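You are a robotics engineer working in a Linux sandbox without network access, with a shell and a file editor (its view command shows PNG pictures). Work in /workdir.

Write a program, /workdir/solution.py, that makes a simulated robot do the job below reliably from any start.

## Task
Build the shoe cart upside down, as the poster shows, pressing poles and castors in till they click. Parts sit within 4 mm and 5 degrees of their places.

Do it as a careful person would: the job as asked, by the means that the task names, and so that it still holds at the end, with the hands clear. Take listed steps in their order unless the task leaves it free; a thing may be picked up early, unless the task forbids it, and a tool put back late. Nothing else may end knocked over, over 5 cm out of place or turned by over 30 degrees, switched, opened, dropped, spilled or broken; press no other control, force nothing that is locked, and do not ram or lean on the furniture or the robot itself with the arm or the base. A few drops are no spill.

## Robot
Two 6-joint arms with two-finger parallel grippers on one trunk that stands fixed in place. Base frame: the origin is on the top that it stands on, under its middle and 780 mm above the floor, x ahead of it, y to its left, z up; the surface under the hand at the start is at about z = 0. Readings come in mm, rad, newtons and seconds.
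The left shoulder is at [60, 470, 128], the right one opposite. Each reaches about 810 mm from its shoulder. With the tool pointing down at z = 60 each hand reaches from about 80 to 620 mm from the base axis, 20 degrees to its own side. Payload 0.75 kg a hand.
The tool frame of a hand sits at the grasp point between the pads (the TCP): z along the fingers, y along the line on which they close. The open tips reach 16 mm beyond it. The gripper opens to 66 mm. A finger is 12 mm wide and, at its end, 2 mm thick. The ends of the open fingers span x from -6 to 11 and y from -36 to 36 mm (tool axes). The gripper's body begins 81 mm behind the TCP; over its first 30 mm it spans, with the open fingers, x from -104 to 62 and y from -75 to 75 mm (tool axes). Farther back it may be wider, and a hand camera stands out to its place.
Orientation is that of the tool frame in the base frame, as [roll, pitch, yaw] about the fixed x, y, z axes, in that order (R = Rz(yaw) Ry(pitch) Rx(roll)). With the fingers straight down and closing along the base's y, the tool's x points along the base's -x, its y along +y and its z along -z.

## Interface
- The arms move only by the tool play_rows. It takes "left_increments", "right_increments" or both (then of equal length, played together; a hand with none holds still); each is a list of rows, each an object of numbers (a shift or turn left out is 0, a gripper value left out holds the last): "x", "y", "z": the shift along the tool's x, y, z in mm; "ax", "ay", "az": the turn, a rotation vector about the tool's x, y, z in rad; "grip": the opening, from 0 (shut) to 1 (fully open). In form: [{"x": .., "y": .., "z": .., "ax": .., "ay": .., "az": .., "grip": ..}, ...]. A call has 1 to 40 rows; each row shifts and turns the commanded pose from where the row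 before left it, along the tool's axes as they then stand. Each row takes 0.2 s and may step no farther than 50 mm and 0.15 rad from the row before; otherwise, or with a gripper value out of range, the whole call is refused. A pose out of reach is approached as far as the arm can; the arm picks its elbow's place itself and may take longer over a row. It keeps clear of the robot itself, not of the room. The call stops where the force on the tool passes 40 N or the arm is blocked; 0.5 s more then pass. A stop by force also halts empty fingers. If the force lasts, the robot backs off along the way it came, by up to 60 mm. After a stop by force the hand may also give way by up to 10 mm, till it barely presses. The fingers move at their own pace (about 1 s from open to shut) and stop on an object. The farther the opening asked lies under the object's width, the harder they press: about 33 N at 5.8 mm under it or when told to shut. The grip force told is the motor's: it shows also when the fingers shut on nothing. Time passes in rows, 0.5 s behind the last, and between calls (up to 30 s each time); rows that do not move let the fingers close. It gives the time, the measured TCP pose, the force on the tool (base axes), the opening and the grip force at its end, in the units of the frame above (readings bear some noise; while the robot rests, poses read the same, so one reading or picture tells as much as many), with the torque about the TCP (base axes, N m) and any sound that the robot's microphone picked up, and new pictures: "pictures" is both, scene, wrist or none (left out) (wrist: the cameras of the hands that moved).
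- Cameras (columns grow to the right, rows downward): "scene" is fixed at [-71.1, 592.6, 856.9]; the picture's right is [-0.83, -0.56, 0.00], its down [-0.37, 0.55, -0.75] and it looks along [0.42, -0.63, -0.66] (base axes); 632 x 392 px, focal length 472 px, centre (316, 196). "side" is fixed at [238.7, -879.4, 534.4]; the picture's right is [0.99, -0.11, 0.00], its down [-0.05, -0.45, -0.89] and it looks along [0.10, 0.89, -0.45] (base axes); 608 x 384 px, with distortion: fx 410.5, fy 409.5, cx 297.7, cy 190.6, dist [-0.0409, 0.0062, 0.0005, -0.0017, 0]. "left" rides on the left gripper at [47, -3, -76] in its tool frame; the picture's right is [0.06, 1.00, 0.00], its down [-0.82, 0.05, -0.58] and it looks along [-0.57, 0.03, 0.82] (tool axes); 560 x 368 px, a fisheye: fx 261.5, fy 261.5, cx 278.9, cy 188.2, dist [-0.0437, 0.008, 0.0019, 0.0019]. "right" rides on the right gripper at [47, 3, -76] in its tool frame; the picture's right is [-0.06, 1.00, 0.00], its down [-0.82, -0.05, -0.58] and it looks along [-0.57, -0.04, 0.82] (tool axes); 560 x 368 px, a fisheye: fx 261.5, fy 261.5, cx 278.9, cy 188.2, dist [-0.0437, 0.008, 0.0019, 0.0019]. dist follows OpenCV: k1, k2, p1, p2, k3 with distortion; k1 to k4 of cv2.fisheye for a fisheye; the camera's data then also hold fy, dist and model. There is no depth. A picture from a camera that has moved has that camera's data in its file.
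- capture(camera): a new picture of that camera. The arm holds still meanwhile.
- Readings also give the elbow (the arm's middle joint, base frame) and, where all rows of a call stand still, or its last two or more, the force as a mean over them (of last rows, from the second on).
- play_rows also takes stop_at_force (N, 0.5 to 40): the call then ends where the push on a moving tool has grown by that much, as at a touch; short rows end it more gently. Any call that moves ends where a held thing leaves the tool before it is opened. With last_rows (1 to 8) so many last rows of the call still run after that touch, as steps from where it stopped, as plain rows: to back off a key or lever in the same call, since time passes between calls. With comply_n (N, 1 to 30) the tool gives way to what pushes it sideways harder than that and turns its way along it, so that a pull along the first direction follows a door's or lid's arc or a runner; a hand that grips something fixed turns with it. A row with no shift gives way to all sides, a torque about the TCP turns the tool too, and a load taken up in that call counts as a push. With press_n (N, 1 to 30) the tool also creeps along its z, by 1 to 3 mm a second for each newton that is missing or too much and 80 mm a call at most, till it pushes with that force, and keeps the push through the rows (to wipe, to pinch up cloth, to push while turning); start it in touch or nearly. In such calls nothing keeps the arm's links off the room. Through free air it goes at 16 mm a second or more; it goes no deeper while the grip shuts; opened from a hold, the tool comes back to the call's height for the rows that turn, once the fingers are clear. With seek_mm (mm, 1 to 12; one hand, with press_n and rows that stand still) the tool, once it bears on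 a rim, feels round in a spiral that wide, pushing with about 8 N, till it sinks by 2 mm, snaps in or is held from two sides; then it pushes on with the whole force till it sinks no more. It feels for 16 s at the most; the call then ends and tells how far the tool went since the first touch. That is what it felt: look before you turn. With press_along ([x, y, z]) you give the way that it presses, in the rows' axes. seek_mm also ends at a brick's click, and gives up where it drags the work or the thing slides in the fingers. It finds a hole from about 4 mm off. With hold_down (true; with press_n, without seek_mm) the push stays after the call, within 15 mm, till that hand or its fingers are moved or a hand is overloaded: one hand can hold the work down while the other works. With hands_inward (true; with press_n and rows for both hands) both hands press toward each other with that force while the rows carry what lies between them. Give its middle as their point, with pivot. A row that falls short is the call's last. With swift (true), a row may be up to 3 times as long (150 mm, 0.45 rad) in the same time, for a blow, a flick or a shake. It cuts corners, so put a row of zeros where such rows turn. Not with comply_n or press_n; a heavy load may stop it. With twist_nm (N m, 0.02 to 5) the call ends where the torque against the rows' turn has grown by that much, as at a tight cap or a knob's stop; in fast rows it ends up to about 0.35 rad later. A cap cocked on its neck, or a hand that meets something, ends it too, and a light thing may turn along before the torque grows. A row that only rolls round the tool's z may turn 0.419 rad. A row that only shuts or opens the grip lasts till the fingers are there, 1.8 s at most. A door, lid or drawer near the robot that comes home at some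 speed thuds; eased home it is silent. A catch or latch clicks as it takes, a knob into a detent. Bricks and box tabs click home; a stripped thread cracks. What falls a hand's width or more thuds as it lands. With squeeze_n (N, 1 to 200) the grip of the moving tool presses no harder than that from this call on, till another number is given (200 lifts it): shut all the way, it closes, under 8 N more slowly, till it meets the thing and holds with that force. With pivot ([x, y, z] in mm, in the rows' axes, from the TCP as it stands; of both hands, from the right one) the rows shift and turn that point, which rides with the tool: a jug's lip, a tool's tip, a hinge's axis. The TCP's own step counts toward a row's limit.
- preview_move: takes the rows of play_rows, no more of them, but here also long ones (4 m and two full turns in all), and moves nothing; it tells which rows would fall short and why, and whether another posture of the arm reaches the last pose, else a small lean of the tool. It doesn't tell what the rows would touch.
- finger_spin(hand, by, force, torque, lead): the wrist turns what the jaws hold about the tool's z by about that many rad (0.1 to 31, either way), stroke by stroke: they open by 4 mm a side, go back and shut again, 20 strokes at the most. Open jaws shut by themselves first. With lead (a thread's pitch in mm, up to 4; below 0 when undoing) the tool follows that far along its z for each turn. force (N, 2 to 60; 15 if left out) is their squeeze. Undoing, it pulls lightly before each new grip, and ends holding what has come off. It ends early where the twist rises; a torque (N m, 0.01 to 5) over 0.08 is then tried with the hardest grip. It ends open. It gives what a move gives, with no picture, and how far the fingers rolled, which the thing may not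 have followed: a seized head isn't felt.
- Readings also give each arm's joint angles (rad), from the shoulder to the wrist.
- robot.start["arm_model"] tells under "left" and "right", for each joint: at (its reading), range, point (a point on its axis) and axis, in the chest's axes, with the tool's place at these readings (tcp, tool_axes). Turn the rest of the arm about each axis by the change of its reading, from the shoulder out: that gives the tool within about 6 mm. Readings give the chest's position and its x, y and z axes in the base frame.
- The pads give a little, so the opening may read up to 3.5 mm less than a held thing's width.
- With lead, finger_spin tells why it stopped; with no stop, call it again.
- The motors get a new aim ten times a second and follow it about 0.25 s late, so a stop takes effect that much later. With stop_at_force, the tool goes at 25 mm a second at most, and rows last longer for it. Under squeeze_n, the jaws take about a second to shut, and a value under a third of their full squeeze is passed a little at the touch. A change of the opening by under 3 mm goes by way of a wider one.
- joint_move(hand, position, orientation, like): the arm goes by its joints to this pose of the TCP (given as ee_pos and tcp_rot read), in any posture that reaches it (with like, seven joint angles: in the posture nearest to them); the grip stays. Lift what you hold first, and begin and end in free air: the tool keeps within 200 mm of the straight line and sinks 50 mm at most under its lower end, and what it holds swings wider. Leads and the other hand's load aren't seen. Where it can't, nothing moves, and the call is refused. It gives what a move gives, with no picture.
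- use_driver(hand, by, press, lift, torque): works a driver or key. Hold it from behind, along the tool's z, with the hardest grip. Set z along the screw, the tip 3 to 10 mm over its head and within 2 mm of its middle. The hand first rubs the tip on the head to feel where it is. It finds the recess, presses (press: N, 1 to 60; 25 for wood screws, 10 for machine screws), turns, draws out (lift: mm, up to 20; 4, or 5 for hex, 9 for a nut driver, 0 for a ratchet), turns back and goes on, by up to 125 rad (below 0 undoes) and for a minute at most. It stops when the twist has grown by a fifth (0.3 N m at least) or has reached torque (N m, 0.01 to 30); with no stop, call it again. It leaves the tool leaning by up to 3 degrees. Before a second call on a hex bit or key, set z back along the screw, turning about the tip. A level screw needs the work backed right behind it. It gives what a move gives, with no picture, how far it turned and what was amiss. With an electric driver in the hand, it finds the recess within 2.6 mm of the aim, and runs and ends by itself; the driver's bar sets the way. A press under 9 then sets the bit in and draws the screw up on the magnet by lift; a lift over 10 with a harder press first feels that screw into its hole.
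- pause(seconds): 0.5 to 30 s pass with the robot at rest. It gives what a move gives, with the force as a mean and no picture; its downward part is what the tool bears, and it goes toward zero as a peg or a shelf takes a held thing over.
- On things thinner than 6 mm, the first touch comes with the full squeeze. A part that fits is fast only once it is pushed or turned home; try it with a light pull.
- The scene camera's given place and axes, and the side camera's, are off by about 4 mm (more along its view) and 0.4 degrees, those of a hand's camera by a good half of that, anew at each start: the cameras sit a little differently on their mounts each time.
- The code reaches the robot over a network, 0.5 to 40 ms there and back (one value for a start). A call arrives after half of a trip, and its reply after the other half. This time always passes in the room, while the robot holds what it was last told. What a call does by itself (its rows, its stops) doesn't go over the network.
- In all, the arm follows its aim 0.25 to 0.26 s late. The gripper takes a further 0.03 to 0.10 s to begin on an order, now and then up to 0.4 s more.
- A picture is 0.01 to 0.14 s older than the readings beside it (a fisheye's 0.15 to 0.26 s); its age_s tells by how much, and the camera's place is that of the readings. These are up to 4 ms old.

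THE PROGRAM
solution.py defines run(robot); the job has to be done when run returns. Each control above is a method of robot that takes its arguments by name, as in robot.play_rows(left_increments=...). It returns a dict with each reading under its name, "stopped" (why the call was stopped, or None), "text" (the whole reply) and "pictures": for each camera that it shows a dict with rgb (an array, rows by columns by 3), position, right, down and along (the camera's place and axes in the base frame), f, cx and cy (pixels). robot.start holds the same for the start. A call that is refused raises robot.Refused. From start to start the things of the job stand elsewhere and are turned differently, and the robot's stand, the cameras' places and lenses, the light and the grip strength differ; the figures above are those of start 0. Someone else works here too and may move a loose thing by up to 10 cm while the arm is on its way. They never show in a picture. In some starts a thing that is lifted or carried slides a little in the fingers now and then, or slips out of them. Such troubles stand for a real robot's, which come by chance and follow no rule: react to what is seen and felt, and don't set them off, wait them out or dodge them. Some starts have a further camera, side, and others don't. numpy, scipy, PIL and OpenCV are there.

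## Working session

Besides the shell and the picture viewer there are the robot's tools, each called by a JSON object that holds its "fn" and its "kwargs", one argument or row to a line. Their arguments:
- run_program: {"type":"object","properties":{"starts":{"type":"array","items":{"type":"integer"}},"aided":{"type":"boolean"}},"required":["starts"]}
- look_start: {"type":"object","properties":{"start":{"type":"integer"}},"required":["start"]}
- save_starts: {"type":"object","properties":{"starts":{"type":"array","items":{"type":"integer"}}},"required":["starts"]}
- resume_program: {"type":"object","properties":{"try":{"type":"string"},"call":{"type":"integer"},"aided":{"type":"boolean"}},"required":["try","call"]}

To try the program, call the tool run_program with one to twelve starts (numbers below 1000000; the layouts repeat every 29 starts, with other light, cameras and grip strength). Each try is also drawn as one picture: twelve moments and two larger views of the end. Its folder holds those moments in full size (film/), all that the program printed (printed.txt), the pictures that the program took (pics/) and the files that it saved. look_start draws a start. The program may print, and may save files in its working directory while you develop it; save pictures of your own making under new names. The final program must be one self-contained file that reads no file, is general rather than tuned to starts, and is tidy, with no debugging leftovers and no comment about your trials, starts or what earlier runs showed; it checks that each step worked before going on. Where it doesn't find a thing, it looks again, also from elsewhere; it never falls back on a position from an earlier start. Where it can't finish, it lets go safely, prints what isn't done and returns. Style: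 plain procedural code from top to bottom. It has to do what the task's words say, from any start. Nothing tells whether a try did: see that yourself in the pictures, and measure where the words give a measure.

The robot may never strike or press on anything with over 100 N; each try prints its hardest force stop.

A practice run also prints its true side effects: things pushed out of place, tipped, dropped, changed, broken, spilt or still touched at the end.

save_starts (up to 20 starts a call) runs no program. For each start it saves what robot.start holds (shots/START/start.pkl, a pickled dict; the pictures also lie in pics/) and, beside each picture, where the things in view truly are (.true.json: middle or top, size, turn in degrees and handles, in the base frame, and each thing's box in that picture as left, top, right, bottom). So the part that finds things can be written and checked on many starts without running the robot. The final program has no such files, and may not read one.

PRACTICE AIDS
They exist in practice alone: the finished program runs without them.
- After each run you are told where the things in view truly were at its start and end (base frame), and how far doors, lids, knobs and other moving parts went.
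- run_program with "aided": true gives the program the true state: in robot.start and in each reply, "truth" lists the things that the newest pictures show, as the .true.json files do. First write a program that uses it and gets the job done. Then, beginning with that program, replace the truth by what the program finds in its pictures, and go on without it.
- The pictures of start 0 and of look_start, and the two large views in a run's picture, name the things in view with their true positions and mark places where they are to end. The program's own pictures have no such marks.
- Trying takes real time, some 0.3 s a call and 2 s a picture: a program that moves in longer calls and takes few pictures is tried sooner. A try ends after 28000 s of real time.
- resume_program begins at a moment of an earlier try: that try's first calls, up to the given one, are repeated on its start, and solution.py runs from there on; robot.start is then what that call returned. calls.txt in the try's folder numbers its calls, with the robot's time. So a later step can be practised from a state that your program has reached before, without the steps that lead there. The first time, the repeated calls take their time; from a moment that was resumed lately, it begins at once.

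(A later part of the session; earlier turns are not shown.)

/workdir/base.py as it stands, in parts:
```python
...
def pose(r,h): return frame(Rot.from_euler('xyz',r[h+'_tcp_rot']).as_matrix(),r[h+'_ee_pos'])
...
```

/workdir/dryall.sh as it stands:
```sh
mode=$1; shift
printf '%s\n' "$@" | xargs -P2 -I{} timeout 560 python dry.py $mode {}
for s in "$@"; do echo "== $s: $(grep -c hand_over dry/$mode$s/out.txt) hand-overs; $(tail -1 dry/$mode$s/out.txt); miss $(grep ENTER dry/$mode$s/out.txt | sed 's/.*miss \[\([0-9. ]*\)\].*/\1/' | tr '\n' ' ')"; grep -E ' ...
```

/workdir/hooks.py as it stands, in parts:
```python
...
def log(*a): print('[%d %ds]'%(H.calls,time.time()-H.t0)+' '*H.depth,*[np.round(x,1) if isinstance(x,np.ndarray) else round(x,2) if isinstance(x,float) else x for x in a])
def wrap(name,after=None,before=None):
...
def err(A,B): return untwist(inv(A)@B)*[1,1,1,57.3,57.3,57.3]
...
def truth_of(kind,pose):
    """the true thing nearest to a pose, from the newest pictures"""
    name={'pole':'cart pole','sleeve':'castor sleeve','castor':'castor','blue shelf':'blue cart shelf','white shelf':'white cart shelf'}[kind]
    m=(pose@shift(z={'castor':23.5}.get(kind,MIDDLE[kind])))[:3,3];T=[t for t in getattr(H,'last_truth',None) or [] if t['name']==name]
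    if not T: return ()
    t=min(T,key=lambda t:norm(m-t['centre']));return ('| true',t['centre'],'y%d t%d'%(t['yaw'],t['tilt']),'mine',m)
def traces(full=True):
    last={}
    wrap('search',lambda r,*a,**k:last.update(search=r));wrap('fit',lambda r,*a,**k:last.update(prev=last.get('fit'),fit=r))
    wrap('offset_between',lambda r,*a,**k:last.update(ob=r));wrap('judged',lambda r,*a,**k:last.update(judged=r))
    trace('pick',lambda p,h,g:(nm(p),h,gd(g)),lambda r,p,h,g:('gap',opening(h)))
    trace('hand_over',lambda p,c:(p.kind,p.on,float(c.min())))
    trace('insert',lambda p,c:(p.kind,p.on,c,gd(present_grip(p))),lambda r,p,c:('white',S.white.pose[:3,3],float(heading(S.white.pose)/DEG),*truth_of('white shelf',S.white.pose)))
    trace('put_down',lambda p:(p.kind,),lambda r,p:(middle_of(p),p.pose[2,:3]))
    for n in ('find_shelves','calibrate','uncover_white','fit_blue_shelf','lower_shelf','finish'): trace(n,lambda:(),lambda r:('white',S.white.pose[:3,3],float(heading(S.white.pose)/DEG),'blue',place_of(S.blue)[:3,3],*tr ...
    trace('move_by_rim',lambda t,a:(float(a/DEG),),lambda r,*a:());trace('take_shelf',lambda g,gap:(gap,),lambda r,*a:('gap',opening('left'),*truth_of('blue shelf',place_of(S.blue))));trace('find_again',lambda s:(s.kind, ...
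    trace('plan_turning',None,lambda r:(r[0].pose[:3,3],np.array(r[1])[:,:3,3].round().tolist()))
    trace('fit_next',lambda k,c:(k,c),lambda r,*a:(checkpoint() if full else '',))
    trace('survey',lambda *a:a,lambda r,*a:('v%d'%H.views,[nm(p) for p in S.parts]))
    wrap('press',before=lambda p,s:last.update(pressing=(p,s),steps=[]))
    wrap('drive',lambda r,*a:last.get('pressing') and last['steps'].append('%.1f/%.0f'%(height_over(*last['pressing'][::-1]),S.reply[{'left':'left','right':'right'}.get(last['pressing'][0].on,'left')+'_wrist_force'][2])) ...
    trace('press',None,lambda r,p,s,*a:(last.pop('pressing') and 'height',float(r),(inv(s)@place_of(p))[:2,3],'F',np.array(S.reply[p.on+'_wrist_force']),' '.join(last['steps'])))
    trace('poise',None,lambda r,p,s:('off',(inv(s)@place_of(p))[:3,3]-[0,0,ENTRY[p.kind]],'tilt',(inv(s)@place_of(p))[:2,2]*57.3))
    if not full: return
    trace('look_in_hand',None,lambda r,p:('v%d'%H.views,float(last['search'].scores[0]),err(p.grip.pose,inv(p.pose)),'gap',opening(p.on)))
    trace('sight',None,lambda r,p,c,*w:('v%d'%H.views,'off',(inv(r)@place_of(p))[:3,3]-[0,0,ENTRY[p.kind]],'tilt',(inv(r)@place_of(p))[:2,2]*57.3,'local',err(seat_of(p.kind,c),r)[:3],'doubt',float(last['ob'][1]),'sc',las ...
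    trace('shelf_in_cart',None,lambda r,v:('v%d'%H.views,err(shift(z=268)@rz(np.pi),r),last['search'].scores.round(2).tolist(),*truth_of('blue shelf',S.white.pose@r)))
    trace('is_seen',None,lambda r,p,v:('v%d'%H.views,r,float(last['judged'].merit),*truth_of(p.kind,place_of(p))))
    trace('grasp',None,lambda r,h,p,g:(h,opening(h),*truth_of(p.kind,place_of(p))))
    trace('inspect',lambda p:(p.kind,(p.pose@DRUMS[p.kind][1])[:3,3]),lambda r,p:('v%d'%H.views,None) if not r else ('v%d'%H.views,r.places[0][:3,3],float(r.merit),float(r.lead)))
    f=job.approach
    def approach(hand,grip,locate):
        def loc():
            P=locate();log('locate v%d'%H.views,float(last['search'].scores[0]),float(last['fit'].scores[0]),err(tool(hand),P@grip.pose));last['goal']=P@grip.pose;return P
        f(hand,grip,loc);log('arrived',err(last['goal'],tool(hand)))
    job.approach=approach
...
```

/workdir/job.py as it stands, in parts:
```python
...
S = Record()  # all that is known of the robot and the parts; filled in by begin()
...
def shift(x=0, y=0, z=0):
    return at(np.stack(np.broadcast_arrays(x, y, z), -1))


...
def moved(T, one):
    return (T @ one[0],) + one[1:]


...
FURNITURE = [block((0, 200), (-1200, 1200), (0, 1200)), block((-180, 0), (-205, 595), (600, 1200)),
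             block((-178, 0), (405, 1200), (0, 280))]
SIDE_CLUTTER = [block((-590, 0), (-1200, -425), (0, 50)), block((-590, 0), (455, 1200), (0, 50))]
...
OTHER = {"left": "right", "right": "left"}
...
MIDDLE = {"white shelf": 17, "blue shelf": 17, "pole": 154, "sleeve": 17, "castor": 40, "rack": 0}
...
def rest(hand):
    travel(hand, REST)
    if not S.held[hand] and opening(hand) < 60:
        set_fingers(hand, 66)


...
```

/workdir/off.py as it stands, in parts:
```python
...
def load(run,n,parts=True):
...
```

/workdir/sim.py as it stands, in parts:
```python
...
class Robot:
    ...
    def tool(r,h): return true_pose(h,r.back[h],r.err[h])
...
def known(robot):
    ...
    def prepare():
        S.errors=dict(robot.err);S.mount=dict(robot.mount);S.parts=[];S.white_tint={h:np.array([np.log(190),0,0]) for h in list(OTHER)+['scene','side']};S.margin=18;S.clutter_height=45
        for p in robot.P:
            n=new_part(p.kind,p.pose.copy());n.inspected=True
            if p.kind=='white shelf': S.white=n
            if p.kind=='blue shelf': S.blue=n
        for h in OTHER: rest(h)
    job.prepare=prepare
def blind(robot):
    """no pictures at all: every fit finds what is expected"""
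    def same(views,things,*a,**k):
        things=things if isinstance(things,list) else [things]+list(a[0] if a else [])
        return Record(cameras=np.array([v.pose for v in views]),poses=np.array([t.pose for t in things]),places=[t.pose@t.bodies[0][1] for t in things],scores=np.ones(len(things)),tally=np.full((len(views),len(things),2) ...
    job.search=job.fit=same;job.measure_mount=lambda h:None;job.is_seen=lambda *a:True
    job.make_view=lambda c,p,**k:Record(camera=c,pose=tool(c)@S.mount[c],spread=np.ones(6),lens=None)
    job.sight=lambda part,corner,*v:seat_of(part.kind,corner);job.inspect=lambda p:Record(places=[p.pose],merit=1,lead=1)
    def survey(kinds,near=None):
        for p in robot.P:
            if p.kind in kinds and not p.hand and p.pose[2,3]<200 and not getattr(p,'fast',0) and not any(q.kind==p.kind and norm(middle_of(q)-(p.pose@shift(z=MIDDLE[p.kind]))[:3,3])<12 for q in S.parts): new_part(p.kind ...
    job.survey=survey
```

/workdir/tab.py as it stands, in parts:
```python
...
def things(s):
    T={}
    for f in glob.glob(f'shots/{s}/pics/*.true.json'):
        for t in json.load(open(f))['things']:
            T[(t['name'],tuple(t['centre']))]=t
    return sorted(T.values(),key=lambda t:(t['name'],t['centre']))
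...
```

```bash
cd /workdir && python - <<'EOF'
import re
s=open('hooks.py').read()
s=s.replace("wrap('press',before=lambda p,s:last.update(pressing=(p,s),steps=[]))","wrap('press',before=lambda p,s,*a:last.update(pressing=(p,s),steps=[]))")
s=s.replace("f(hand,grip,loc);log('arrived',err(last['goal'],tool(hand)))","r=f(hand,grip,loc);log('arrived',err(last['goal'],tool(hand)));return r")
s=s.replace("m=(pose@shift(z={'castor':23.5}.get(kind,MIDDLE[kind])))[:3,3]","m=(pose@(shift(11.7,0,22) if kind=='castor' else shift(z=MIDDLE[kind])))[:3,3]")
open('hooks.py','w').write(s)
s=open('sim.py').read()
s=s.replace("        for h in OTHER: rest(h)\n    job.prepare","        corner=shift(740,S.white.pose[1,3]);S.furniture,S.clutter=([moved(corner,b) for b in bl] for bl in (FURNITURE,SIDE_CLUTTER))\n        for h in OTHER: rest(h)\n    job.prepare")
s=s.replace("job.search=job.fit=same;","job.note_room=lambda *a:vars(S).update(furniture=[],clutter=[]);job.guess_white=lambda v:None;job.search=job.fit=same;")
s=s.replace("job.make_view=lambda c,p,**k:Record(camera=c,pose=tool(c)@S.mount[c],","job.make_view=lambda c,p,**k:Record(camera=c,pose=tool(c)@S.mount[c] if c in OTHER else np.eye(4),")
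open('sim.py','w').write(s)
EOF
cat ed.py; cat build.py; time bash dryall.sh blind 4 9
```

```text
def sub(f,a,b):
    s=open('/workdir/src/'+f).read(); assert s.count(a)==1,(f,a,s.count(a)); open('/workdir/src/'+f,'w').write(s.replace(a,b))
def redef(f,name,text):
    """replace a top-level def (with decorators kept) by text"""
    import re
    s=open('/workdir/src/'+f).read();a=s.index('def '+name+'(');m=re.search(r'\n\n\n(?=\S)|\n\n\n$',s[a:]);b=a+m.start() if m else len(s.rstrip())
    text=text.strip('\n')
    open('/workdir/src/'+f,'w').write(s[:a]+text+s[b:] if text else s[:a]+s[b+3:])
import glob
src=''.join(open(f).read() for f in sorted(glob.glob('/workdir/src/[0-9]*.py'))).rstrip()+'\n'
open('/workdir/job.py','w').write(src)
== 4: 4 hand-overs; RSS 173; miss 0.6 0.8 1. 0.7 1.  0.9 0.9 0.7 4.7 0.9 0.5 1.3 0.7 2. 0.9 0.7 1.3 
      1    LET GO castor [ 112. -235.   25.]
== 9: 2 hand-overs; RSS 174; miss 1.4 1.2 0.9 0.8 1.2 1.3 0.1 0.7 6.3 1.4 0.6 4.9 0.8 0.6 0.4 0.9 0.6 0.4 
real	0m47.298s
user	1m26.285s
sys	0m1.347s
```

```bash
cd /workdir && cat t58.py off.py; grep -n "castor" runs/027_start4/out.txt | cut -c1-220 | head -80
```

```text
from off import *
import sys
ims=[]
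for a in sys.argv[2:]:
    run,n=a.split(':');v=load(sys.argv[1]+'_start'+run,int(n))
    cs=[p for p in S.parts if p.kind=='castor'];T=tool(v.camera)
    p=min(cs,key=lambda p:norm(middle_of(p)-(T@shift(z=30))[:3,3]))
    ts=[t for t in v.truth or [] if t['name']=='castor'];m=(p.pose@shift(11.7,0,22))[:3,3]
    t=min(ts,key=lambda t:norm(m-t['centre'])) if ts else None
    print(a,v.camera,'mine',m.round(),'tilt %.0f'%(np.arccos(p.pose[2,2])/DEG),t and (t['centre'],t['yaw'],t['tilt']),'gap',opening(v.camera))
    im=draw(v,[[body(p)]],scale=3);ims.append(label(crop(im,v,middle_of(p),3,95,size=400),a))
save(ims,cols=4)
"""offline helpers"""
import os;os.environ['OMP_NUM_THREADS']='1'
import build,job,pickle,json,glob,time,tab
from job import *
np.set_printoptions(suppress=True,linewidth=200,precision=2)
def fake(s):
    st=pickle.load(open(f'/workdir/shots/{s}/start.pkl','rb'))
    S.reply=st;S.q={h:read_joints(h) for h in OTHER};S.errors={h:0*ERROR_SPREAD for h in OTHER};S.parts=[];S.held={h:None for h in OTHER};S.rack=None
    S.random=np.random.default_rng(0);S.margin=16;S.white_tint={};S.lenses=st["pictures"];S.clutter_height=45
    S.mount={h:inv(frame(Rotation.from_euler('xyz',st[h+'_tcp_rot']).as_matrix(),st[h+'_ee_pos']))@camera_pose(st['pictures'][h]) for h in OTHER}
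    return st
def picture(v,scale=1,gamma=.7):
    im=((v.lens['rgb']/255.)**gamma*255).astype(np.uint8);return cv2.resize(im,None,fx=scale,fy=scale,interpolation=cv2.INTER_CUBIC)
COLS=[(255,0,0),(0,255,0),(255,0,255),(0,255,255),(255,255,0)]
def draw(v,groups,cam=None,scale=2,others=()):
    im=picture(v,scale)
    for k,b in enumerate(groups):
        for p in edges(v,v.pose if cam is None else cam,b,sum(groups[:k]+groups[k+1:],list(others)))[1]:
            x,y=((p+.5)*scale-.5).round().astype(int);im[y:y+1+(scale>2),x:x+1+(scale>2)]=COLS[k%5]
    return im
def crop(im,v,p,scale,half,cam=None,size=None):
    x,y=((project(v.lens,apply(inv(v.pose if cam is None else cam),[p])[0])+.5)*scale).astype(int);half=int(half*scale)
    x=int(np.clip(x,0,im.shape[1]));y=int(np.clip(y,0,im.shape[0]))
    im=np.pad(im,((half,half),(half,half),(0,0)))[y:y+2*half,x:x+2*half];return cv2.resize(im,(size,size),interpolation=cv2.INTER_AREA) if size else im
def save(ims,out='/workdir/v/a.png',cols=2):
    h=max(i.shape[0] for i in ims);w=max(i.shape[1] for i in ims);M=np.zeros((h*-(-len(ims)//cols),w*cols,3),np.uint8)
    for k,i in enumerate(ims): M[k//cols*h:k//cols*h+i.shape[0],k%cols*w:k%cols*w+i.shape[1]]=i if i.ndim==3 else i[...,None]
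    cv2.imwrite(out,M[...,::-1])
def label(im,t):
    im=np.ascontiguousarray(im);cv2.putText(im,str(t),(3,12),0,.42,(255,255,0),1,cv2.LINE_AA);return im
def load(run,n,parts=True):
    d=pickle.load(open(glob.glob(f'/workdir/runs/{run}/views/%03d.pkl'%n)[0],'rb'))
    S.q=d['q'];S.errors=d['errors'];S.mount=d['mount'];S.white_tint=d.get('white',{'left':np.array([5.18,-.01,.03]),'right':np.array([5.13,-.03,.03])});S.clutter_height=45;S.reply={h+'_finger_gap':d['gaps'][h] for h in OTHER}
    S.held={h:None for h in OTHER};S.random=getattr(S,'random',None) or np.random.default_rng(0);S.margin=18
    if parts:
        S.parts=[]
        for k,on,T in d['parts']: new_part(k,T).was=on
        if S.parts: S.white,S.blue=S.parts[:2]
    S.lenses={**pickle.load(open('/workdir/shots/0/start.pkl','rb'))['pictures'],d['camera']:d['lens']} if not hasattr(S,'lenses') else {**S.lenses,d['camera']:d['lens']}
    v=make_view(d['camera'],d['lens']);v.truth=d['truth'];v.n=n;return v
def room(wall=740,y=5): S.furniture,S.clutter=([moved(shift(wall,y),b) for b in bl] for bl in (FURNITURE,SIDE_CLUTTER))
room()
def state(path):
    d,c,v=pickle.load(open('/workdir/runs/'+path,'rb'));vars(S).update(d)
5:[44 168s] > survey ('pole', 'castor', 'sleeve')
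6:[62 228s]  > inspect castor [ 496.  -127.1   22.6]
8:[68 264s]  > inspect castor [528.3 -26.8  16.5]
10:[74 293s]  > inspect castor [583.1 -18.   17.3]
12:[80 313s] < survey v27 ['white shelf@[380. 113.  17.]', 'blue shelf@[453. 292.  30.]', 'pole@[ 381. -293.   26.]', 'pole@[ 380. -213.   27.]', 'pole@[ 380. -173.   26.]', 'pole@[ 380. -253.   28.]', 'rack@[ 381. -236.
24:[117 445s] > inspect castor [ 141.8 -103.9   24. ]
227:[811 2825s] > fit_next castor [0, 1, 2, 3]
228:[811 2831s]  > pick castor@[517. -20.  18.] right w8 [ 4. -8.  4.] z[-0.4  0.8  0.5]
229:[816 2863s]  ! pick the castor is not where it was
230:[816 2863s] ! fit_next the castor is not where it was
231:trying again: the castor is not where it was
232:[817 2865s] > fit_next castor [0, 1, 2, 3]
233:[817 2865s]  > survey ['castor'] [517.4 -19.8  17.7]
234:[826 2901s]   > inspect castor [527.7 -59.   61.1]
236:[842 2984s]   > inspect castor [ 502.8 -139.4   60. ]
238:[848 3007s]   > inspect castor [542.9 -44.3  41.2]
240:[857 3049s]   > inspect castor [543.8 -33.2  29.1]
242:[866 3093s]  < survey v143 ['white shelf@[395. 117.  14.]', 'blue shelf@[396. 116. 282.]', 'pole@[557.   8. 158.]', 'pole@[234. 225. 159.]', 'pole@[566. 210. 159.]', 'pole@[225.  22. 158.]', 'rack@[ 381. -236.   29.]
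243:[866 3096s]  > pick castor@[557. -18.  16.] right w43 [15.  5. 48.] z[-0.6 -0.8 -0.3]
248:[885 3141s]   ! grasp the right hand did not get hold of the castor
249:[885 3141s]  ! pick the right hand did not get hold of the castor
250:[885 3141s] ! fit_next the right hand did not get hold of the castor
251:trying again: the right hand did not get hold of the castor
252:[886 3143s] > fit_next castor [0, 1, 2, 3]
253:[886 3143s]  > inspect castor [548.7 -27.1  18.2]
255:[892 3168s]  > pick castor@[559. -42.  21.] right w43 [15. -3. 50.] z[-0.6  0.5 -0.6]
261:[925 3274s]   ! grasp the right hand did not get hold of the castor
262:[925 3274s]  ! pick the right hand did not get hold of the castor
263:[925 3274s] ! fit_next the right hand did not get hold of the castor
264:trying again: the right hand did not get hold of the castor
265:[926 3276s] > fit_next castor [0, 1, 2, 3]
266:[926 3276s]  > inspect castor [546.5 -39.4  26.7]
268:[932 3305s]  > pick castor@[596. -31.  11.] right w43 [14. -5. 49.] z[-0.5  0.8 -0.5]
276:[964 3406s]  > hand_over castor right 4.44
284:[992 3514s]  > hand_over castor left 5.81
291:[1015 3595s]  > hand_over castor right 3.32
```

```bash
cd /workdir && for s in 4 25 10 12; do echo "=== $s"; awk '/fit_next castor/{f=1} f' runs/027_start$s/out.txt | grep -v "survey v" | cut -c1-230 | head -75; done
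```

```text
=== 4
[811 2825s] > fit_next castor [0, 1, 2, 3]
[811 2831s]  > pick castor@[517. -20.  18.] right w8 [ 4. -8.  4.] z[-0.4  0.8  0.5]
[816 2863s]  ! pick the castor is not where it was
[816 2863s] ! fit_next the castor is not where it was
trying again: the castor is not where it was
[817 2865s] > fit_next castor [0, 1, 2, 3]
[817 2865s]  > survey ['castor'] [517.4 -19.8  17.7]
[826 2901s]   > inspect castor [527.7 -59.   61.1]
[838 2963s]   < inspect v134 None
[842 2984s]   > inspect castor [ 502.8 -139.4   60. ]
[848 3007s]   < inspect v137 None
[848 3007s]   > inspect castor [542.9 -44.3  41.2]
[854 3031s]   < inspect v139 None
[857 3049s]   > inspect castor [543.8 -33.2  29.1]
[866 3093s]   < inspect v143 [597.3 -18.5  16.3] 0.67 0.05
[866 3096s]  > pick castor@[557. -18.  16.] right w43 [15.  5. 48.] z[-0.6 -0.8 -0.3]
[871 3110s]   locate v144 0.61 0.59 [ 0.8 -2.9 59.1  0.8 -0.1 -0.1]
[878 3122s]   locate v145 0.61 0.59 [-0.9 -4.8 38.   1.4 -0.8 -0.1]
[881 3126s]   locate v146 0.61 0.61 [ 1.8  0.9 31.   0.4  0.4 -0.6]
[882 3131s]   arrived [ 4.2  3.7 -6.7 -0.3  0.9 -0.3]
[885 3141s]   ! grasp the right hand did not get hold of the castor
[885 3141s]  ! pick the right hand did not get hold of the castor
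[885 3141s] ! fit_next the right hand did not get hold of the castor
trying again: the right hand did not get hold of the castor
[886 3143s] > fit_next castor [0, 1, 2, 3]
[886 3143s]  > inspect castor [548.7 -27.1  18.2]
[892 3165s]  < inspect v148 [571.4 -10.2  -1. ] 0.74 0.04
[892 3168s]  > pick castor@[559. -42.  21.] right w43 [15. -3. 50.] z[-0.6  0.5 -0.6]
[897 3189s]   locate v149 0.55 0.52 [ 1.   0.5 58.8  2.7  6.   3.1]
[910 3222s]   locate v150 0.47 0.44 [-2.   5.6 37.1  0.1  0.8  1. ]
[921 3248s]   locate v151 0.5 0.47 [ 0.7  1.1 32.8  3.5  1.1  2.5]
[922 3253s]   arrived [ -8.3  -2.2 -10.   -0.2  -1.6  -0.7]
[923 3262s]    STOPPED stopped in row 1 (right hand): the held thing left the tool; the commanded pose is now the measured one
[925 3274s]   ! grasp the right hand did not get hold of the castor
[925 3274s]  ! pick the right hand did not get hold of the castor
[925 3274s] ! fit_next the right hand did not get hold of the castor
trying again: the right hand did not get hold of the castor
[926 3276s] > fit_next castor [0, 1, 2, 3]
[926 3276s]  > inspect castor [546.5 -39.4  26.7]
[932 3302s]  < inspect v153 [598.9   8.9  11. ] 0.9 0.11
[932 3305s]  > pick castor@[596. -31.  11.] right w43 [14. -5. 49.] z[-0.5  0.8 -0.5]
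[936 3331s]   locate v154 0.56 0.56 [ 7.9 -7.8 65.   5.3  1.6  6. ]
[949 3366s]   locate v155 0.57 0.54 [ 0.3  5.8 36.8  1.3 -0.1  2.3]
[952 3372s]   locate v156 0.55 0.55 [ 0.8 -5.2 32.2  2.   0.2  4.3]
[960 3393s]   arrived [ 0.4  1.5  0.2 -0.5  0.  -1.3]
[961 3397s]   < grasp right 38.6 | true [594.0, -28.0, 18.0] y-14 t90 mine [604.  -21.7  13.8]
[964 3406s]   < look_in_hand v157 0.41 [-0.6 -0.7  1.5 -0.1  0.8  0.2] gap 38.6
[964 3406s]  < pick gap 38.6
[964 3406s]  > hand_over castor right 4.44
[968 3425s]   < look_in_hand v158 0.67 [-6.7  2.4  8.9  1.9 -0.  -0.1] gap 38.6
[971 3448s]   locate v159 0.52 0.51 [ 7.9  9.  74.9 -2.3  0.6 -1.5]
[978 3472s]   locate v160 0.46 0.48 [-8.5  3.5 35.3  0.6  2.4  1.8]
[985 3492s]   locate v161 0.54 0.54 [-0.5  2.5 31.4 -2.1 -5.9 -0.8]
[986 3496s]   arrived [-0.9 -0.2  1.  -0.  -0.  -0.8]
[987 3499s]   < grasp left 34.6 | true [186.0, -193.0, 281.0] y-178 t66 mine [ 178.1 -182.7  275.5]
[992 3514s]   < look_in_hand v162 0.57 [-3.1 -0.8 -1.5 -1.7  8.4 -1.1] gap 34.6
[992 3514s]  > hand_over castor left 5.81
[998 3549s]   < look_in_hand v163 0.54 [-3.7 -0.7 -1.1 -2.3  8.3 -1.9] gap 34.5
[1001 3566s]   locate v164 0.51 0.54 [-7.7  1.  68.8 -0.3 -1.3 -0.1]
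[1008 3581s]   locate v165 0.47 0.47 [-0.8  1.9 41.2  0.9 -0.  -0.5]
[1009 3584s]   arrived [ 0.8  1.3 -0.3 -0.   0.3  0.1]
[1010 3586s]   < grasp right 40.6 | true [198.0, -160.0, 344.0] y-141 t55 mine [ 186.1 -153.5  349. ]
[1015 3595s]   < look_in_hand v166 0.52 [ 1.6 -0.2  4.3 -0.6  0.3  0.8] gap 38.9
[1015 3595s]  > hand_over castor right 3.32
=== 25
[740 2733s] > fit_next castor [0, 1, 2, 3]
[740 2740s]  > pick castor@[ 467. -198.   24.] right w8 [ -0. -10.   9.] z[0. 1. 0.]
[745 2770s]   locate v136 0.61 0.61 [-3.9 -1.7 59.5 -3.9  0.3 -0.4]
[750 2781s]   locate v137 0.6 0.6 [ 4.   0.1 36.8  1.3  0.6 -0.7]
[757 2797s]   locate v138 0.55 0.55 [-3.2 -0.8 28.5  0.4  1.   0.7]
[758 2800s]   arrived [ 1.3 -1.3  0.6  0.1  0.3  0.2]
[761 2809s]   ! grasp the right hand did not get hold of the castor
[761 2809s]  ! pick the right hand did not get hold of the castor
[761 2809s] ! fit_next the right hand did not get hold of the castor
trying again: the right hand did not get hold of the castor
[762 2812s] > fit_next castor [0, 1, 2, 3]
[762 2812s]  > inspect castor [ 466.2 -181.1   28.7]
[768 2828s]  < inspect v140 [ 505.  -204.    25.4] 0.83 0.31
[768 2831s]  > pick castor@[ 466. -194.   26.] right w43 [12. -6. 46.] z[-0.  1. -0.]
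[772 2855s]   locate v141 0.62 0.57 [-1.9 -0.5 64.1  0.6 -0.1 -0.1]
[777 2866s]   locate v142 0.6 0.51 [-0.6  3.6 37.3 -1.1 -3.3  2.5]
[780 2871s]   locate v143 0.6 0.6 [ 1.1 -1.7 34.   0.9 -1.  -1.4]
[781 2874s]   arrived [-0.9 -0.3  1.2  0.   0.3  0.1]
[784 2884s]   ! grasp the right hand did not get hold of the castor
[784 2884s]  ! pick the right hand did not get hold of the castor
[784 2884s] ! fit_next the right hand did not get hold of the castor
trying again: the right hand did not get hold of the castor
[785 2886s] > fit_next castor [0, 1, 2, 3]
[785 2886s]  > inspect castor [ 465.6 -180.6   26.2]
[791 2902s]  < inspect v145 [ 485.5 -203.8   25.8] 0.87 0.31
[791 2905s]  > pick castor@[ 168. -139.   20.] right w43 [12. -6. 46.] z[-0.  1. -0.]
[795 2930s]   locate v146 0.65 0.58 [-2.7  8.2 67.6 -3.5 -3.9 -1.1]
[802 2941s]   locate v147 0.58 0.57 [-3.2 -5.8 35.8  2.7 -2.  -1.5]
[809 2957s]   locate v148 0.59 0.58 [ 2.6  3.7 30.  -0.1  0.6  0.6]
[811 2962s]   arrived [ 1.   0.5  0.6 -0.1 -0.1  0.5]
[812 2966s]   < grasp right 38.1 | true [182.0, -145.0, 18.0] y132 t90 mine [ 174.1 -157.5   14.5]
[815 2977s]   < look_in_hand v149 0.38 [ -7.7   2.8  -0.5  -1.9 -24.8  -5.4] gap 38.1
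[815 2977s]  < pick gap 38.1
[815 2977s]  > hand_over castor right 4.47
[819 3001s]   < look_in_hand v150 0.41 [ -7.4   4.1   0.8   1.6 -35.   -5.7] gap 38.1
[822 3021s]  ! hand_over the left hand does not see the castor
[822 3021s] ! fit_next the left hand does not see the castor
trying again: the left hand does not see the castor
[823 3025s] > fit_next castor [0, 1, 2, 3]
[823 3028s]  > hand_over castor right 10.69
[829 3063s]   < look_in_hand v152 0.39 [ -6.9   4.9  -0.6   3.6 -27.1  -8.4] gap 38.1
[832 3079s]  ! hand_over the left hand does not see the castor
[832 3079s] ! fit_next the left hand does not see the castor
trying again: the left hand does not see the castor
giving up (fit_next did not work in 4 attempts); not done: the castors
[833 3083s] > finish
[835 3097s]  > put_down castor
[839 3124s]  < put_down [ 113.7 -210.6   15. ] [ 0.6 -0.8  0.1]
[841 3132s] < finish white [391.5  50.    0.6] -1.16 blue [392.2  50.  268.6] | true [394.0, 51.0, 285.0] y179 t0 mine [392.3  50.  285.6]
[841 3132s] end
=== 10
[680 2311s] > fit_next castor [0, 1, 2, 3]
[680 2319s]  > pick castor@[ 291. -173.   55.] right w43 [13. -1. 52.] z[-0.3  0.2 -1. ]
[685 2351s]   locate v124 0.67 0.66 [ 6.5  2.3 57.8 -5.9  0.5 -1.9]
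[694 2365s]   locate v125 0.58 0.57 [-2.1  3.6 38.6 -3.7 -2.1 -0.6]
[699 2374s]   locate v126 0.64 0.57 [ 1.3 -0.9 33.1  0.8  2.6  0.4]
[700 2376s]   arrived [-0.5  0.  -3.2 -0.1  0.1  0.1]
[701 2379s]   < grasp right 43.8 | true [305.0, -169.0, 35.0] y-90 t4 mine [ 297.2 -168.    40.7]
[704 2388s]   < look_in_hand v127 0.65 [ 1.4  0.7 -3.7 -0.7  1.4 -0.3] gap 43.8
[704 2388s]  < pick gap 43.8
[704 2388s]  > hand_over castor right 3.68
[708 2413s]   < look_in_hand v128 0.68 [ 1.5  0.7 -3.8 -0.8  1.2 -0.2] gap 43.8
[711 2426s]   locate v129 0.62 0.62 [ 9.  -4.6 57.8  1.2 -5.1  1.2]
[718 2444s]   locate v130 0.62 0.61 [ 5.7  0.9 39.9 -1.4  2.3 -0.3]
[721 2450s]   locate v131 0.63 0.63 [-1.5 -1.1 30.4  2.3 -2.8 -0.4]
[722 2454s]   arrived [-0.4 -0.5  0.4  0.  -0.   0. ]
[723 2456s]   < grasp left 34.5 | true [245.0, 63.0, 411.0] y162 t63 mine [242.4  70.7 425.1]
[728 2469s]   < look_in_hand v132 0.63 [ 1.   0.1 -2.1  1.3  2.3 -0.7] gap 34.5
[728 2469s]  > insert castor left 0 w35 [-2. -0. 44.] z[0.8 0.  0.5]
[736 2514s]   < sight v134 off [-4.4 -4.3 24.7] tilt [ 0.8 -0.5] local [-0.4  1.6 -1.8] doubt 0.65 sc [0.6, 0.66] | true [508.0, 87.0, 382.0] y177 t1 mine [505.6 100.4 383.8]
[743 2538s]   < poise off [-2.2  1.2  5.3] tilt [0.  0.1]
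[746 2546s]   < sight v136 off [-6.  -4.5  1.6] tilt [0.2 0.9] local [2.4 6.  1.3] doubt 0.23 sc [0.54, 0.54] | true [507.0, 88.0, 359.0] y176 t1 mine [506.8 105.2 363.8]
[752 2573s]   < poise off [-3.8  1.5  8.5] tilt [-0.4  1.2]
[755 2578s]   < sight v138 off [-4.6 -0.1  8.6] tilt [-0.2  1.2] local [2.8 6.2 0.8] doubt 0.13 sc [0.61, 0.59] | true [509.0, 94.0, 365.0] y177 t1 mine [508.4 109.9 370.3]
[757 2588s]   < poise off [-3.8  1.6  9.3] tilt [-0.4  0.9]
[775 2689s]   < press height -46.34 [0.8 1. ] F [-0.5 -0.7 -0.2] 13.0/1 9.1/1 8.1/0 2.2/4 -0.4/7 0.2/8 0.6/13 -1.0/17 -1.0/19 -3.8/21 -4.7/22 -12.0/22 -19.8/23 -44.7/20 -46.7/29 -46.8/30 -46.3/35 -46.1/-0
[779 2706s]   < sight v140 off [-10.8 -15.9  -5. ] tilt [2.8 5.1] local [10.3 22.  11.6] doubt 0.43 sc [0.25, 0.32] | true [524.0, 79.0, 323.0] y166 t119 mine [511.  111.5 367.5]
[786 2733s]   < poise off [-3.4  1.5  7.4] tilt [-0.8  0.4]
[789 2740s]   ! sight the castor or its seat is not seen
[789 2740s]  ! insert the castor or its seat is not seen
[789 2740s] ! fit_next the castor or its seat is not seen
trying again: the castor or its seat is not seen
[790 2745s] > fit_next castor [0, 1, 2, 3]
[790 2745s]  > find_again white shelf
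[793 2759s]  < find_again [343.2  12.2   4.1]
[793 2762s]  > insert castor left 0 w35 [-1.  3. 49.] z[0.8 0.  0.6]
[800 2805s]   ! sight the castor or its seat is not seen
[800 2805s]  ! insert the castor or its seat is not seen
[800 2805s] ! fit_next the castor or its seat is not seen
trying again: the castor or its seat is not seen
[801 2809s] > fit_next castor [0, 1, 2, 3]
[801 2809s]  > find_again white shelf
[804 2825s]  < find_again [342.8   8.7  -3.2]
[804 2825s]  > put_down castor
[804 2826s]  ! put_down no place to lay the castor down
[804 2826s] ! fit_next no place to lay the castor down
trying again: no place to lay the castor down
[805 2834s] > fit_next castor [0, 1, 2, 3]
[805 2837s]  > insert castor left 0 w35 [-0.  3. 50.] z[0.9 0.1 0.5]
[812 2874s]   < sight v148 off [ -0.6 -16.2  24.9] tilt [-1.7  8.2] local [1.3 3.7 2.1] doubt 0.16 sc [0.28, 0.27] | true [524.0, 79.0, 323.0] y166 t119 mine [511.3  98.7 382.5]
[819 2897s]   < poise off [-2.4  0.3  5.7] tilt [-0.3  0.3]
[822 2905s]   ! sight the castor or its seat is not seen
[822 2905s]  ! insert the castor or its seat is not seen
[822 2905s] ! fit_next the castor or its seat is not seen
trying again: the castor or its seat is not seen
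giving up (fit_next did not work in 4 attempts); not done: the castors
[823 2910s] > finish
[823 2910s]  > put_down castor
[823 2911s]  ! put_down no place to lay the castor down
no place to lay the castor down
[824 2924s] < finish white [342.8   8.7  -3.2] -0.47 blue [343.8   8.1 264.8] | true [349.0, 5.0, 285.0] y180 t0 mine [343.9   8.1 281.8]
[824 2924s] end
=== 12
[754 2919s] > fit_next castor [0, 1, 2, 3]
[754 2925s]  > pick castor@[ 290. -147.   51.] right w43 [15. -1. 51.] z[-0.5  0.2 -0.9]
[759 2955s]   locate v128 0.67 0.67 [-0.1  6.  53.3 -0.8 -1.2  0. ]
[766 2971s]   locate v129 0.65 0.54 [ 0.1 -0.9 40.1 -0.5  1.4 -0.7]
[767 2974s]   arrived [ 0.9 -1.6 -0.8  0.   0.   0.3]
[768 2981s]   < grasp right 41.2 | true [299.0, -147.0, 36.0] y-86 t1 mine [ 294.7 -144.    39. ]
[771 2992s]   < look_in_hand v130 0.66 [ 4.9  2.  -2.5 -0.7  0.1  0.9] gap 41.2
[771 2992s]  < pick gap 41.2
[771 2992s]  > hand_over castor right 4.69
[777 3029s]   < look_in_hand v131 0.69 [ 5.   2.2 -2.6 -0.6 -0.   1. ] gap 41.2
[780 3047s]   locate v132 0.62 0.63 [ 4.  -5.1 56.5  1.4 -5.4  1.7]
[787 3063s]   locate v133 0.6 0.59 [ 2.6  2.2 39.1 -0.   2.9 -0.2]
[788 3068s]   arrived [-0.   0.2  0.6  0.2 -0.3  0. ]
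[789 3071s]   < grasp left 34.2 | true [168.0, 92.0, 383.0] y175 t48 mine [169.4 101.9 394.8]
[794 3085s]   < look_in_hand v134 0.62 [ 1.9  0.5 -1.2  0.5  2.3  0.3] gap 34.2
[794 3085s]  > insert castor left 0 w35 [-2. -1. 45.] z[0.8 0.  0.5]
[802 3136s]   < sight v136 off [ 0.6  0.9 34.8] tilt [0.  1.2] local [-1.1 -2.5 -2.1] doubt 0.0 sc [0.54, 0.67] | true [568.0, 110.0, 393.0] y177 t4 mine [562.5 123.5 392.2]
[809 3158s]   < poise off [-2.2  1.   8.6] tilt [-0.4  0.2]
[812 3163s]   < sight v138 off [-4.2 -4.8  5.3] tilt [-0.5  2.3] local [0.7 1.  0.2] doubt 0.29 sc [0.62, 0.61] | true [562.0, 103.0, 363.0] y177 t2 mine [559.4 120.9 365. ]
[825 3213s]   < poise off [-0.1  1.   2.9] tilt [-0.4  0.1]
[828 3220s]   < sight v140 off [-0.7  0.5  2.7] tilt [-0.3 -1.3] local [ 1.7  2.1 -0.4] doubt 0.3 sc [0.57, 0.54] | true [566.0, 108.0, 359.0] y177 t0 mine [564.1 125.6 361.7]
[840 3286s]   < poise off [-4.4 -0.2  7. ] tilt [-0.5 -1.5]
[846 3313s]    HEARD ['heard: snap']
[847 3319s]   < press height 0.28 [-1.  0.] F [ 3.5 -2.3  1.8] 12.9/1 9.9/1 5.4/1 1.5/2 1.9/5 0.3/9 0.0/2
[849 3325s]  < insert white [395.7  14.9   3.2] -1.31 | true [397.0, 11.0, 21.0] y-2 t2 mine [395.7  15.5  20.2]
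[849 3325s] CHECKPOINT state_849.pkl
[849 3325s] < fit_next None
[849 3325s] > fit_next castor [1, 2, 3]
[849 3328s]  > pick castor@[ 602. -143.   30.] right w35 [ 0.  0. 47.] z[ 1.   0.  -0.2]
[855 3364s]   locate v141 0.66 0.66 [ 1.4  1.5 56.  -1.7  0.9 -1.1]
[862 3381s]   locate v142 0.62 0.59 [-5.   2.3 37.8 -0.9  0.9  1.2]
[865 3387s]   locate v143 0.61 0.6 [ 4.1 -2.3 35.7  1.3  2.  -0.5]
[869 3398s]   arrived [ 1.  -1.8  0.5  0.3  0.1  0.2]
[870 3401s]   < grasp right 34.6 | true [599.0, -154.0, 8.0] y-6 t52 mine [ 599.2 -151.7   16.5]
[873 3413s]   < look_in_hand v144 0.56 [ 3.7  0.4  3.3 -0.1  5.3  1.7] gap 34.6
[873 3413s]  < pick gap 34.6
[873 3413s]  > insert castor right 1 w35 [ 4. -1. 50.] z[ 1.  -0.  -0.1]
[879 3452s]   < sight v146 off [-3.2  5.3 36.7] tilt [0.4 0.9] local [ 0.9 -4.  -2.6] doubt 0.42 sc [0.59, 0.52] | true [563.0, -67.0, 402.0] y-32 t3 mine [556.8 -75.3 400.3]
[890 3495s]   < poise off [-1.5 -1.8  7. ] tilt [ 0.1 -0.8]
[893 3502s]   < sight v148 off [-0.3 -1.4  2.4] tilt [-0.6 -1.5] local [ 0.1 -4.3  1.9] doubt 0.52 sc [0.6, 0.57] | true [565.0, -75.0, 367.0] y-32 t2 mine [558.3 -84.3 370.7]
[905 3568s]   < poise off [-1.7 -0.1  7.8] tilt [-1.4 -1.9]
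```

```bash
cd /workdir && python t58.py 027 25:136 25:138 25:141 25:143 25:146 25:148 25:149 25:150 4:144 4:146 4:154 4:156 && cp v/a.png v/b.png; cat t50.py
```

```text
25:136 right mine [ 488. -194.   24.] tilt 91 ([491.0, -189.0, 26.0], -5.0, 90) gap 24.2
25:138 right mine [ 490. -192.   29.] tilt 92 ([491.0, -189.0, 26.0], -5.0, 90) gap 24.2
25:141 right mine [ 487. -187.   26.] tilt 89 ([490.0, -185.0, 26.0], -12.0, 90) gap 59.5
25:143 right mine [ 491. -189.   28.] tilt 91 ([490.0, -185.0, 26.0], -12.0, 90) gap 59.5
25:146 right mine [ 184. -153.   20.] tilt 90 ([188.0, -152.0, 18.0], -100.0, 90) gap 58.6
25:148 right mine [ 183. -155.   15.] tilt 92 ([188.0, -152.0, 18.0], -100.0, 90) gap 58.6
25:149 right mine [ 186. -155.   59.] tilt 92 ([183.0, -143.0, 67.0], 174.0, 90) gap 38.1
25:150 right mine [369.  -1. 351.] tilt 66 ([371.0, -2.0, 363.0], -101.0, 100) gap 38.1
4:144 right mine [575. -29.  19.] tilt 91 ([581.0, -31.0, 18.0], 62.0, 90) gap 58.8
4:146 right mine [571. -27.  16.] tilt 88 ([581.0, -31.0, 18.0], 62.0, 90) gap 58.8
4:154 right mine [586. -12.  11.] tilt 89 ([591.0, -16.0, 18.0], 73.0, 90) gap 59.3
4:156 right mine [590. -14.  16.] tilt 88 ([591.0, -16.0, 18.0], 73.0, 90) gap 59.3
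import sys,pickle,numpy as np,cv2
run=sys.argv[1];ims=[]
for n in sys.argv[2:]:
    d=pickle.load(open(f'runs/{run}/views/{int(n):03d}.pkl','rb'));im=np.ascontiguousarray(d['lens']['rgb'][:368,:560]).copy()
    cv2.putText(im,f"{n} {d['camera']} c{d['call']}",(5,18),0,.6,(255,255,0),2);ims.append(im)
while len(ims)%3: ims.append(0*ims[0])
cv2.imwrite('v/a.png',np.vstack([np.hstack(ims[i:i+3]) for i in range(0,len(ims),3)])[...,::-1])
```

View /workdir/v/b.png

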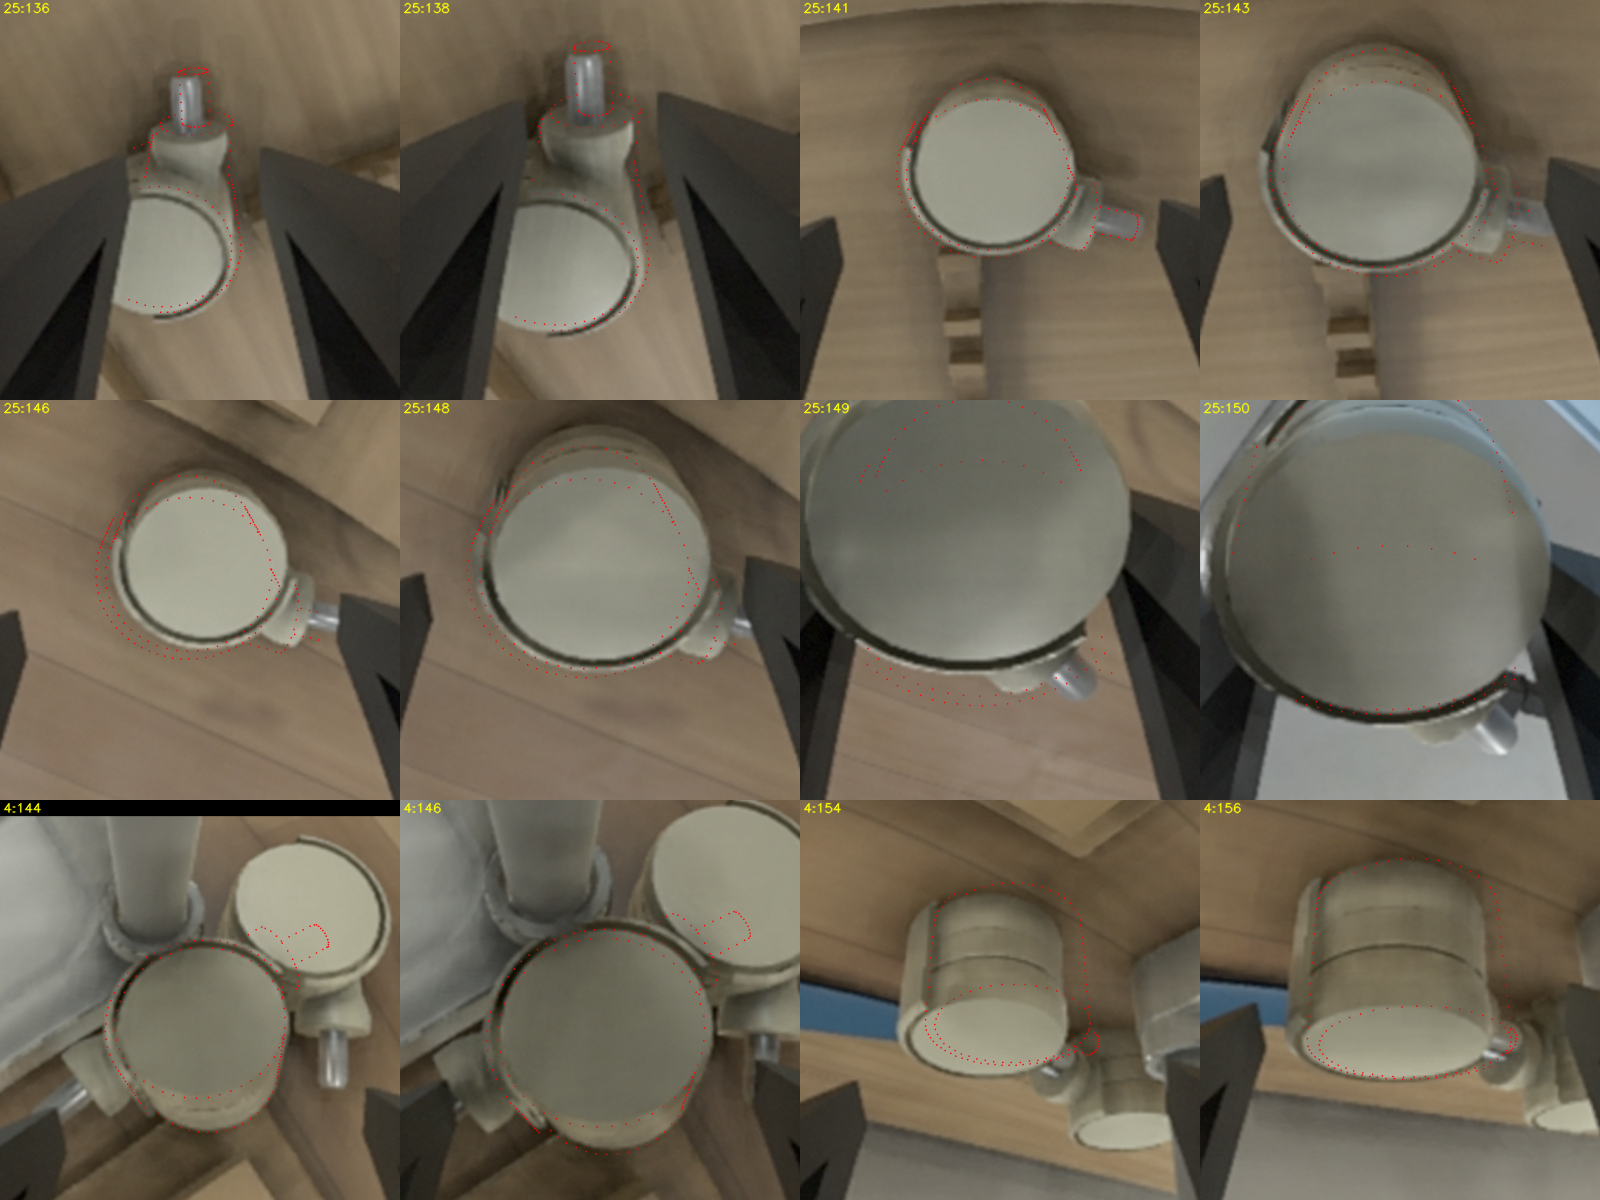

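```bash
cd /workdir && cat tab.py; python - <<'EOF'
import tab,json,glob,pickle,numpy as np
for s in range(29):
    T=tab.things(s);out=[]
    for t in T:
        if t['name']=='castor' and not any(np.linalg.norm(np.array(t['centre'])-o[0])<6 for o in out): out.append((np.array(t['centre']),t['yaw'],t['tilt']))
    print(s,'  '.join('(%d,%d,%d) y%d t%d'%(*c,y,t) for c,y,t in out))
d=pickle.load(open('runs/027_start25/views/141.pkl','rb'))
for t in d['truth']:
    if 'castor' in t['name'] or 'wheel' in t['name']: print(t)
EOF
```

```text
import json,glob,sys,pickle
def things(s):
    T={}
    for f in glob.glob(f'shots/{s}/pics/*.true.json'):
        for t in json.load(open(f))['things']:
            T[(t['name'],tuple(t['centre']))]=t
    return sorted(T.values(),key=lambda t:(t['name'],t['centre']))
if __name__=='__main__':
  for s in range(0,30):
    T=things(s)
    d=pickle.load(open(f'shots/{s}/start.pkl','rb'))
    print('==',s,list(d['pictures']), d['chest position'], d['arm_model']['left']['point'][1])
    for nm in ['white cart shelf','blue cart shelf','cart pole','castor sleeve','castor']:
        print('  ',nm[:8].ljust(8),' | '.join('%d,%d,%d y%d t%d'%(*t['centre'],t['yaw'],t['tilt']) for t in T if t['name']==nm))
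0 (189,-200,21) y178 t86  (269,-173,35) y-90 t4  (442,-174,33) y19 t45  (591,-206,8) y172 t52
1 (269,-173,35) y-90 t4  (463,-232,26) y45 t90  (524,-173,35) y-90 t4  (626,-169,31) y-69 t119
2 (269,-173,35) y-90 t4  (354,-173,35) y-90 t4  (468,-166,33) y-126 t45  (543,-204,16) y129 t52
3 (186,-132,18) y118 t90  (275,-159,28) y180 t18  (281,-218,16) y86 t52  (445,-221,26) y49 t90
4 (164,-99,8) y99 t52  (480,-133,16) y-89 t52  (512,-39,26) y90 t97  (576,-30,18) y52 t90
5 (268,-104,35) y-90 t4  (353,-105,35) y-90 t4  (439,-92,28) y170 t18  (578,-97,8) y-150 t52
6 (269,-173,35) y-90 t4  (354,-173,35) y-90 t4  (439,-173,35) y-90 t4  (673,-128,11) y-74 t59
7 (194,-184,23) y-2 t92  (276,-116,22) y88 t88  (490,-221,16) y-2 t52  (628,-269,8) y178 t52
8 (172,-183,31) y45 t119  (268,-167,35) y-90 t4  (353,-167,35) y-90 t4  (595,-198,8) y91 t52
9 (277,-207,26) y-3 t24  (354,-173,35) y-90 t4  (458,-223,16) y-115 t52  (620,-223,8) y-11 t52
10 (304,-173,35) y-90 t4  (389,-173,35) y-90 t4  (403,-234,16) y91 t52  (456,-154,28) y121 t18
11 (269,-173,35) y-90 t4  (354,-173,35) y-90 t4  (425,-137,25) y-90 t97  (524,-173,35) y-90 t4
12 (216,-152,35) y-87 t4  (301,-147,35) y-87 t4  (544,-182,18) y148 t90  (602,-154,8) y-9 t52
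13 (145,-207,8) y151 t52  (219,-173,35) y-90 t5  (385,-139,26) y-90 t98  (553,-191,8) y-101 t52
14 (269,-173,35) y-90 t4  (396,-197,25) y164 t78  (511,-214,16) y-83 t52  (570,-253,10) y-5 t48
15 (267,-166,35) y-91 t4  (377,-139,26) y91 t70  (522,-168,35) y-91 t4  (589,-200,8) y-43 t52
16 (275,-146,28) y165 t18  (277,-212,16) y113 t52  (359,-148,28) y-1 t86  (600,-153,8) y-34 t52
17 (146,-134,23) y0 t90  (304,-123,35) y-90 t5  (425,-109,28) y-170 t18  (576,-64,8) y-1 t51
18 (208,-165,13) y-142 t40  (354,-123,35) y-90 t4  (574,-241,12) y118 t41  (599,-6,8) y5 t52
19 (246,-219,16) y-173 t52  (354,-173,35) y-90 t4  (426,-224,26) y50 t90  (666,-189,11) y-63 t58
20 (188,-198,8) y131 t52  (269,-173,35) y-90 t4  (337,-222,16) y170 t52  (628,-240,8) y178 t52
21 (206,-32,25) y91 t100  (339,-66,35) y-89 t4  (451,-47,28) y-166 t18  (598,-72,18) y112 t90
22 (216,-130,35) y-92 t7  (300,-134,35) y-93 t5  (386,-123,28) y-158 t18  (546,-154,18) y76 t90
23 (165,-145,18) y-70 t90  (346,-157,35) y-87 t4  (378,-212,16) y90 t52  (540,-198,16) y-125 t53
24 (288,-107,28) y-180 t18  (377,-173,16) y85 t52  (393,-86,25) y90 t97  (467,-171,26) y30 t90
25 (188,-152,18) y-100 t90  (490,-190,26) y-13 t90  (586,-181,8) y-15 t52  (724,-127,44) y-108 t178
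26 (163,-91,12) y2 t62  (304,-78,23) y-90 t95  (420,-178,16) y-116 t52  (454,-72,18) y-157 t90
27 (157,-299,18) y-108 t90  (269,-173,35) y-90 t4  (439,-173,35) y-90 t4  (596,-209,8) y172 t52
28 (270,-173,35) y-90 t4  (355,-174,35) y-90 t4  (440,-174,35) y-90 t4  (587,-186,18) y-120 t90
{'name': 'castor sleeve', 'centre': [559.0, -53.0, 319.0], 'size': [23.0, 22.0, 34.0], 'yaw': -106.0, 'tilt': 0, 'foot_top_z': [302.0, 336.0]}
{'name': 'castor sleeve', 'centre': [562.0, 150.0, 319.0], 'size': [23.0, 22.0, 34.0], 'yaw': -119.0, 'tilt': 0, 'foot_top_z': [302.0, 336.0]}
{'name': 'castor sleeve', 'centre': [227.0, -48.0, 319.0], 'size': [23.0, 22.0, 34.0], 'yaw': -15.0, 'tilt': 0, 'foot_top_z': [302.0, 336.0]}
{'name': 'castor sleeve', 'centre': [230.0, 155.0, 319.0], 'size': [23.0, 22.0, 34.0], 'yaw': -119.0, 'tilt': 0, 'foot_top_z': [302.0, 336.0]}
{'name': 'castor', 'centre': [188.0, -152.0, 18.0], 'size': [35.0, 46.0, 47.0], 'yaw': -100.0, 'tilt': 90, 'foot_top_z': [0.0, 35.0]}
{'name': 'castor', 'centre': [490.0, -185.0, 26.0], 'size': [35.0, 46.0, 47.0], 'yaw': -12.0, 'tilt': 90, 'foot_top_z': [8.0, 43.0]}
{'name': 'castor', 'centre': [586.0, -181.0, 8.0], 'size': [35.0, 46.0, 47.0], 'yaw': -15.0, 'tilt': 52, 'foot_top_z': [-24.0, 40.0]}
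{'name': 'castor', 'centre': [724.0, -127.0, 44.0], 'size': [35.0, 46.0, 47.0], 'yaw': -108.0, 'tilt': 178, 'foot_top_z': [19.0, 68.0]}
{'name': 'second cart wheel pair', 'centre': [467.0, -179.0, 26.0], 'moves': 'turns', 'axis': [0.0, 0.0, 1.0], 'pivot': [467.0, -179.0, 26.0], 'now': -5.0, 'shut_open': [0.0, 360.0]}
```

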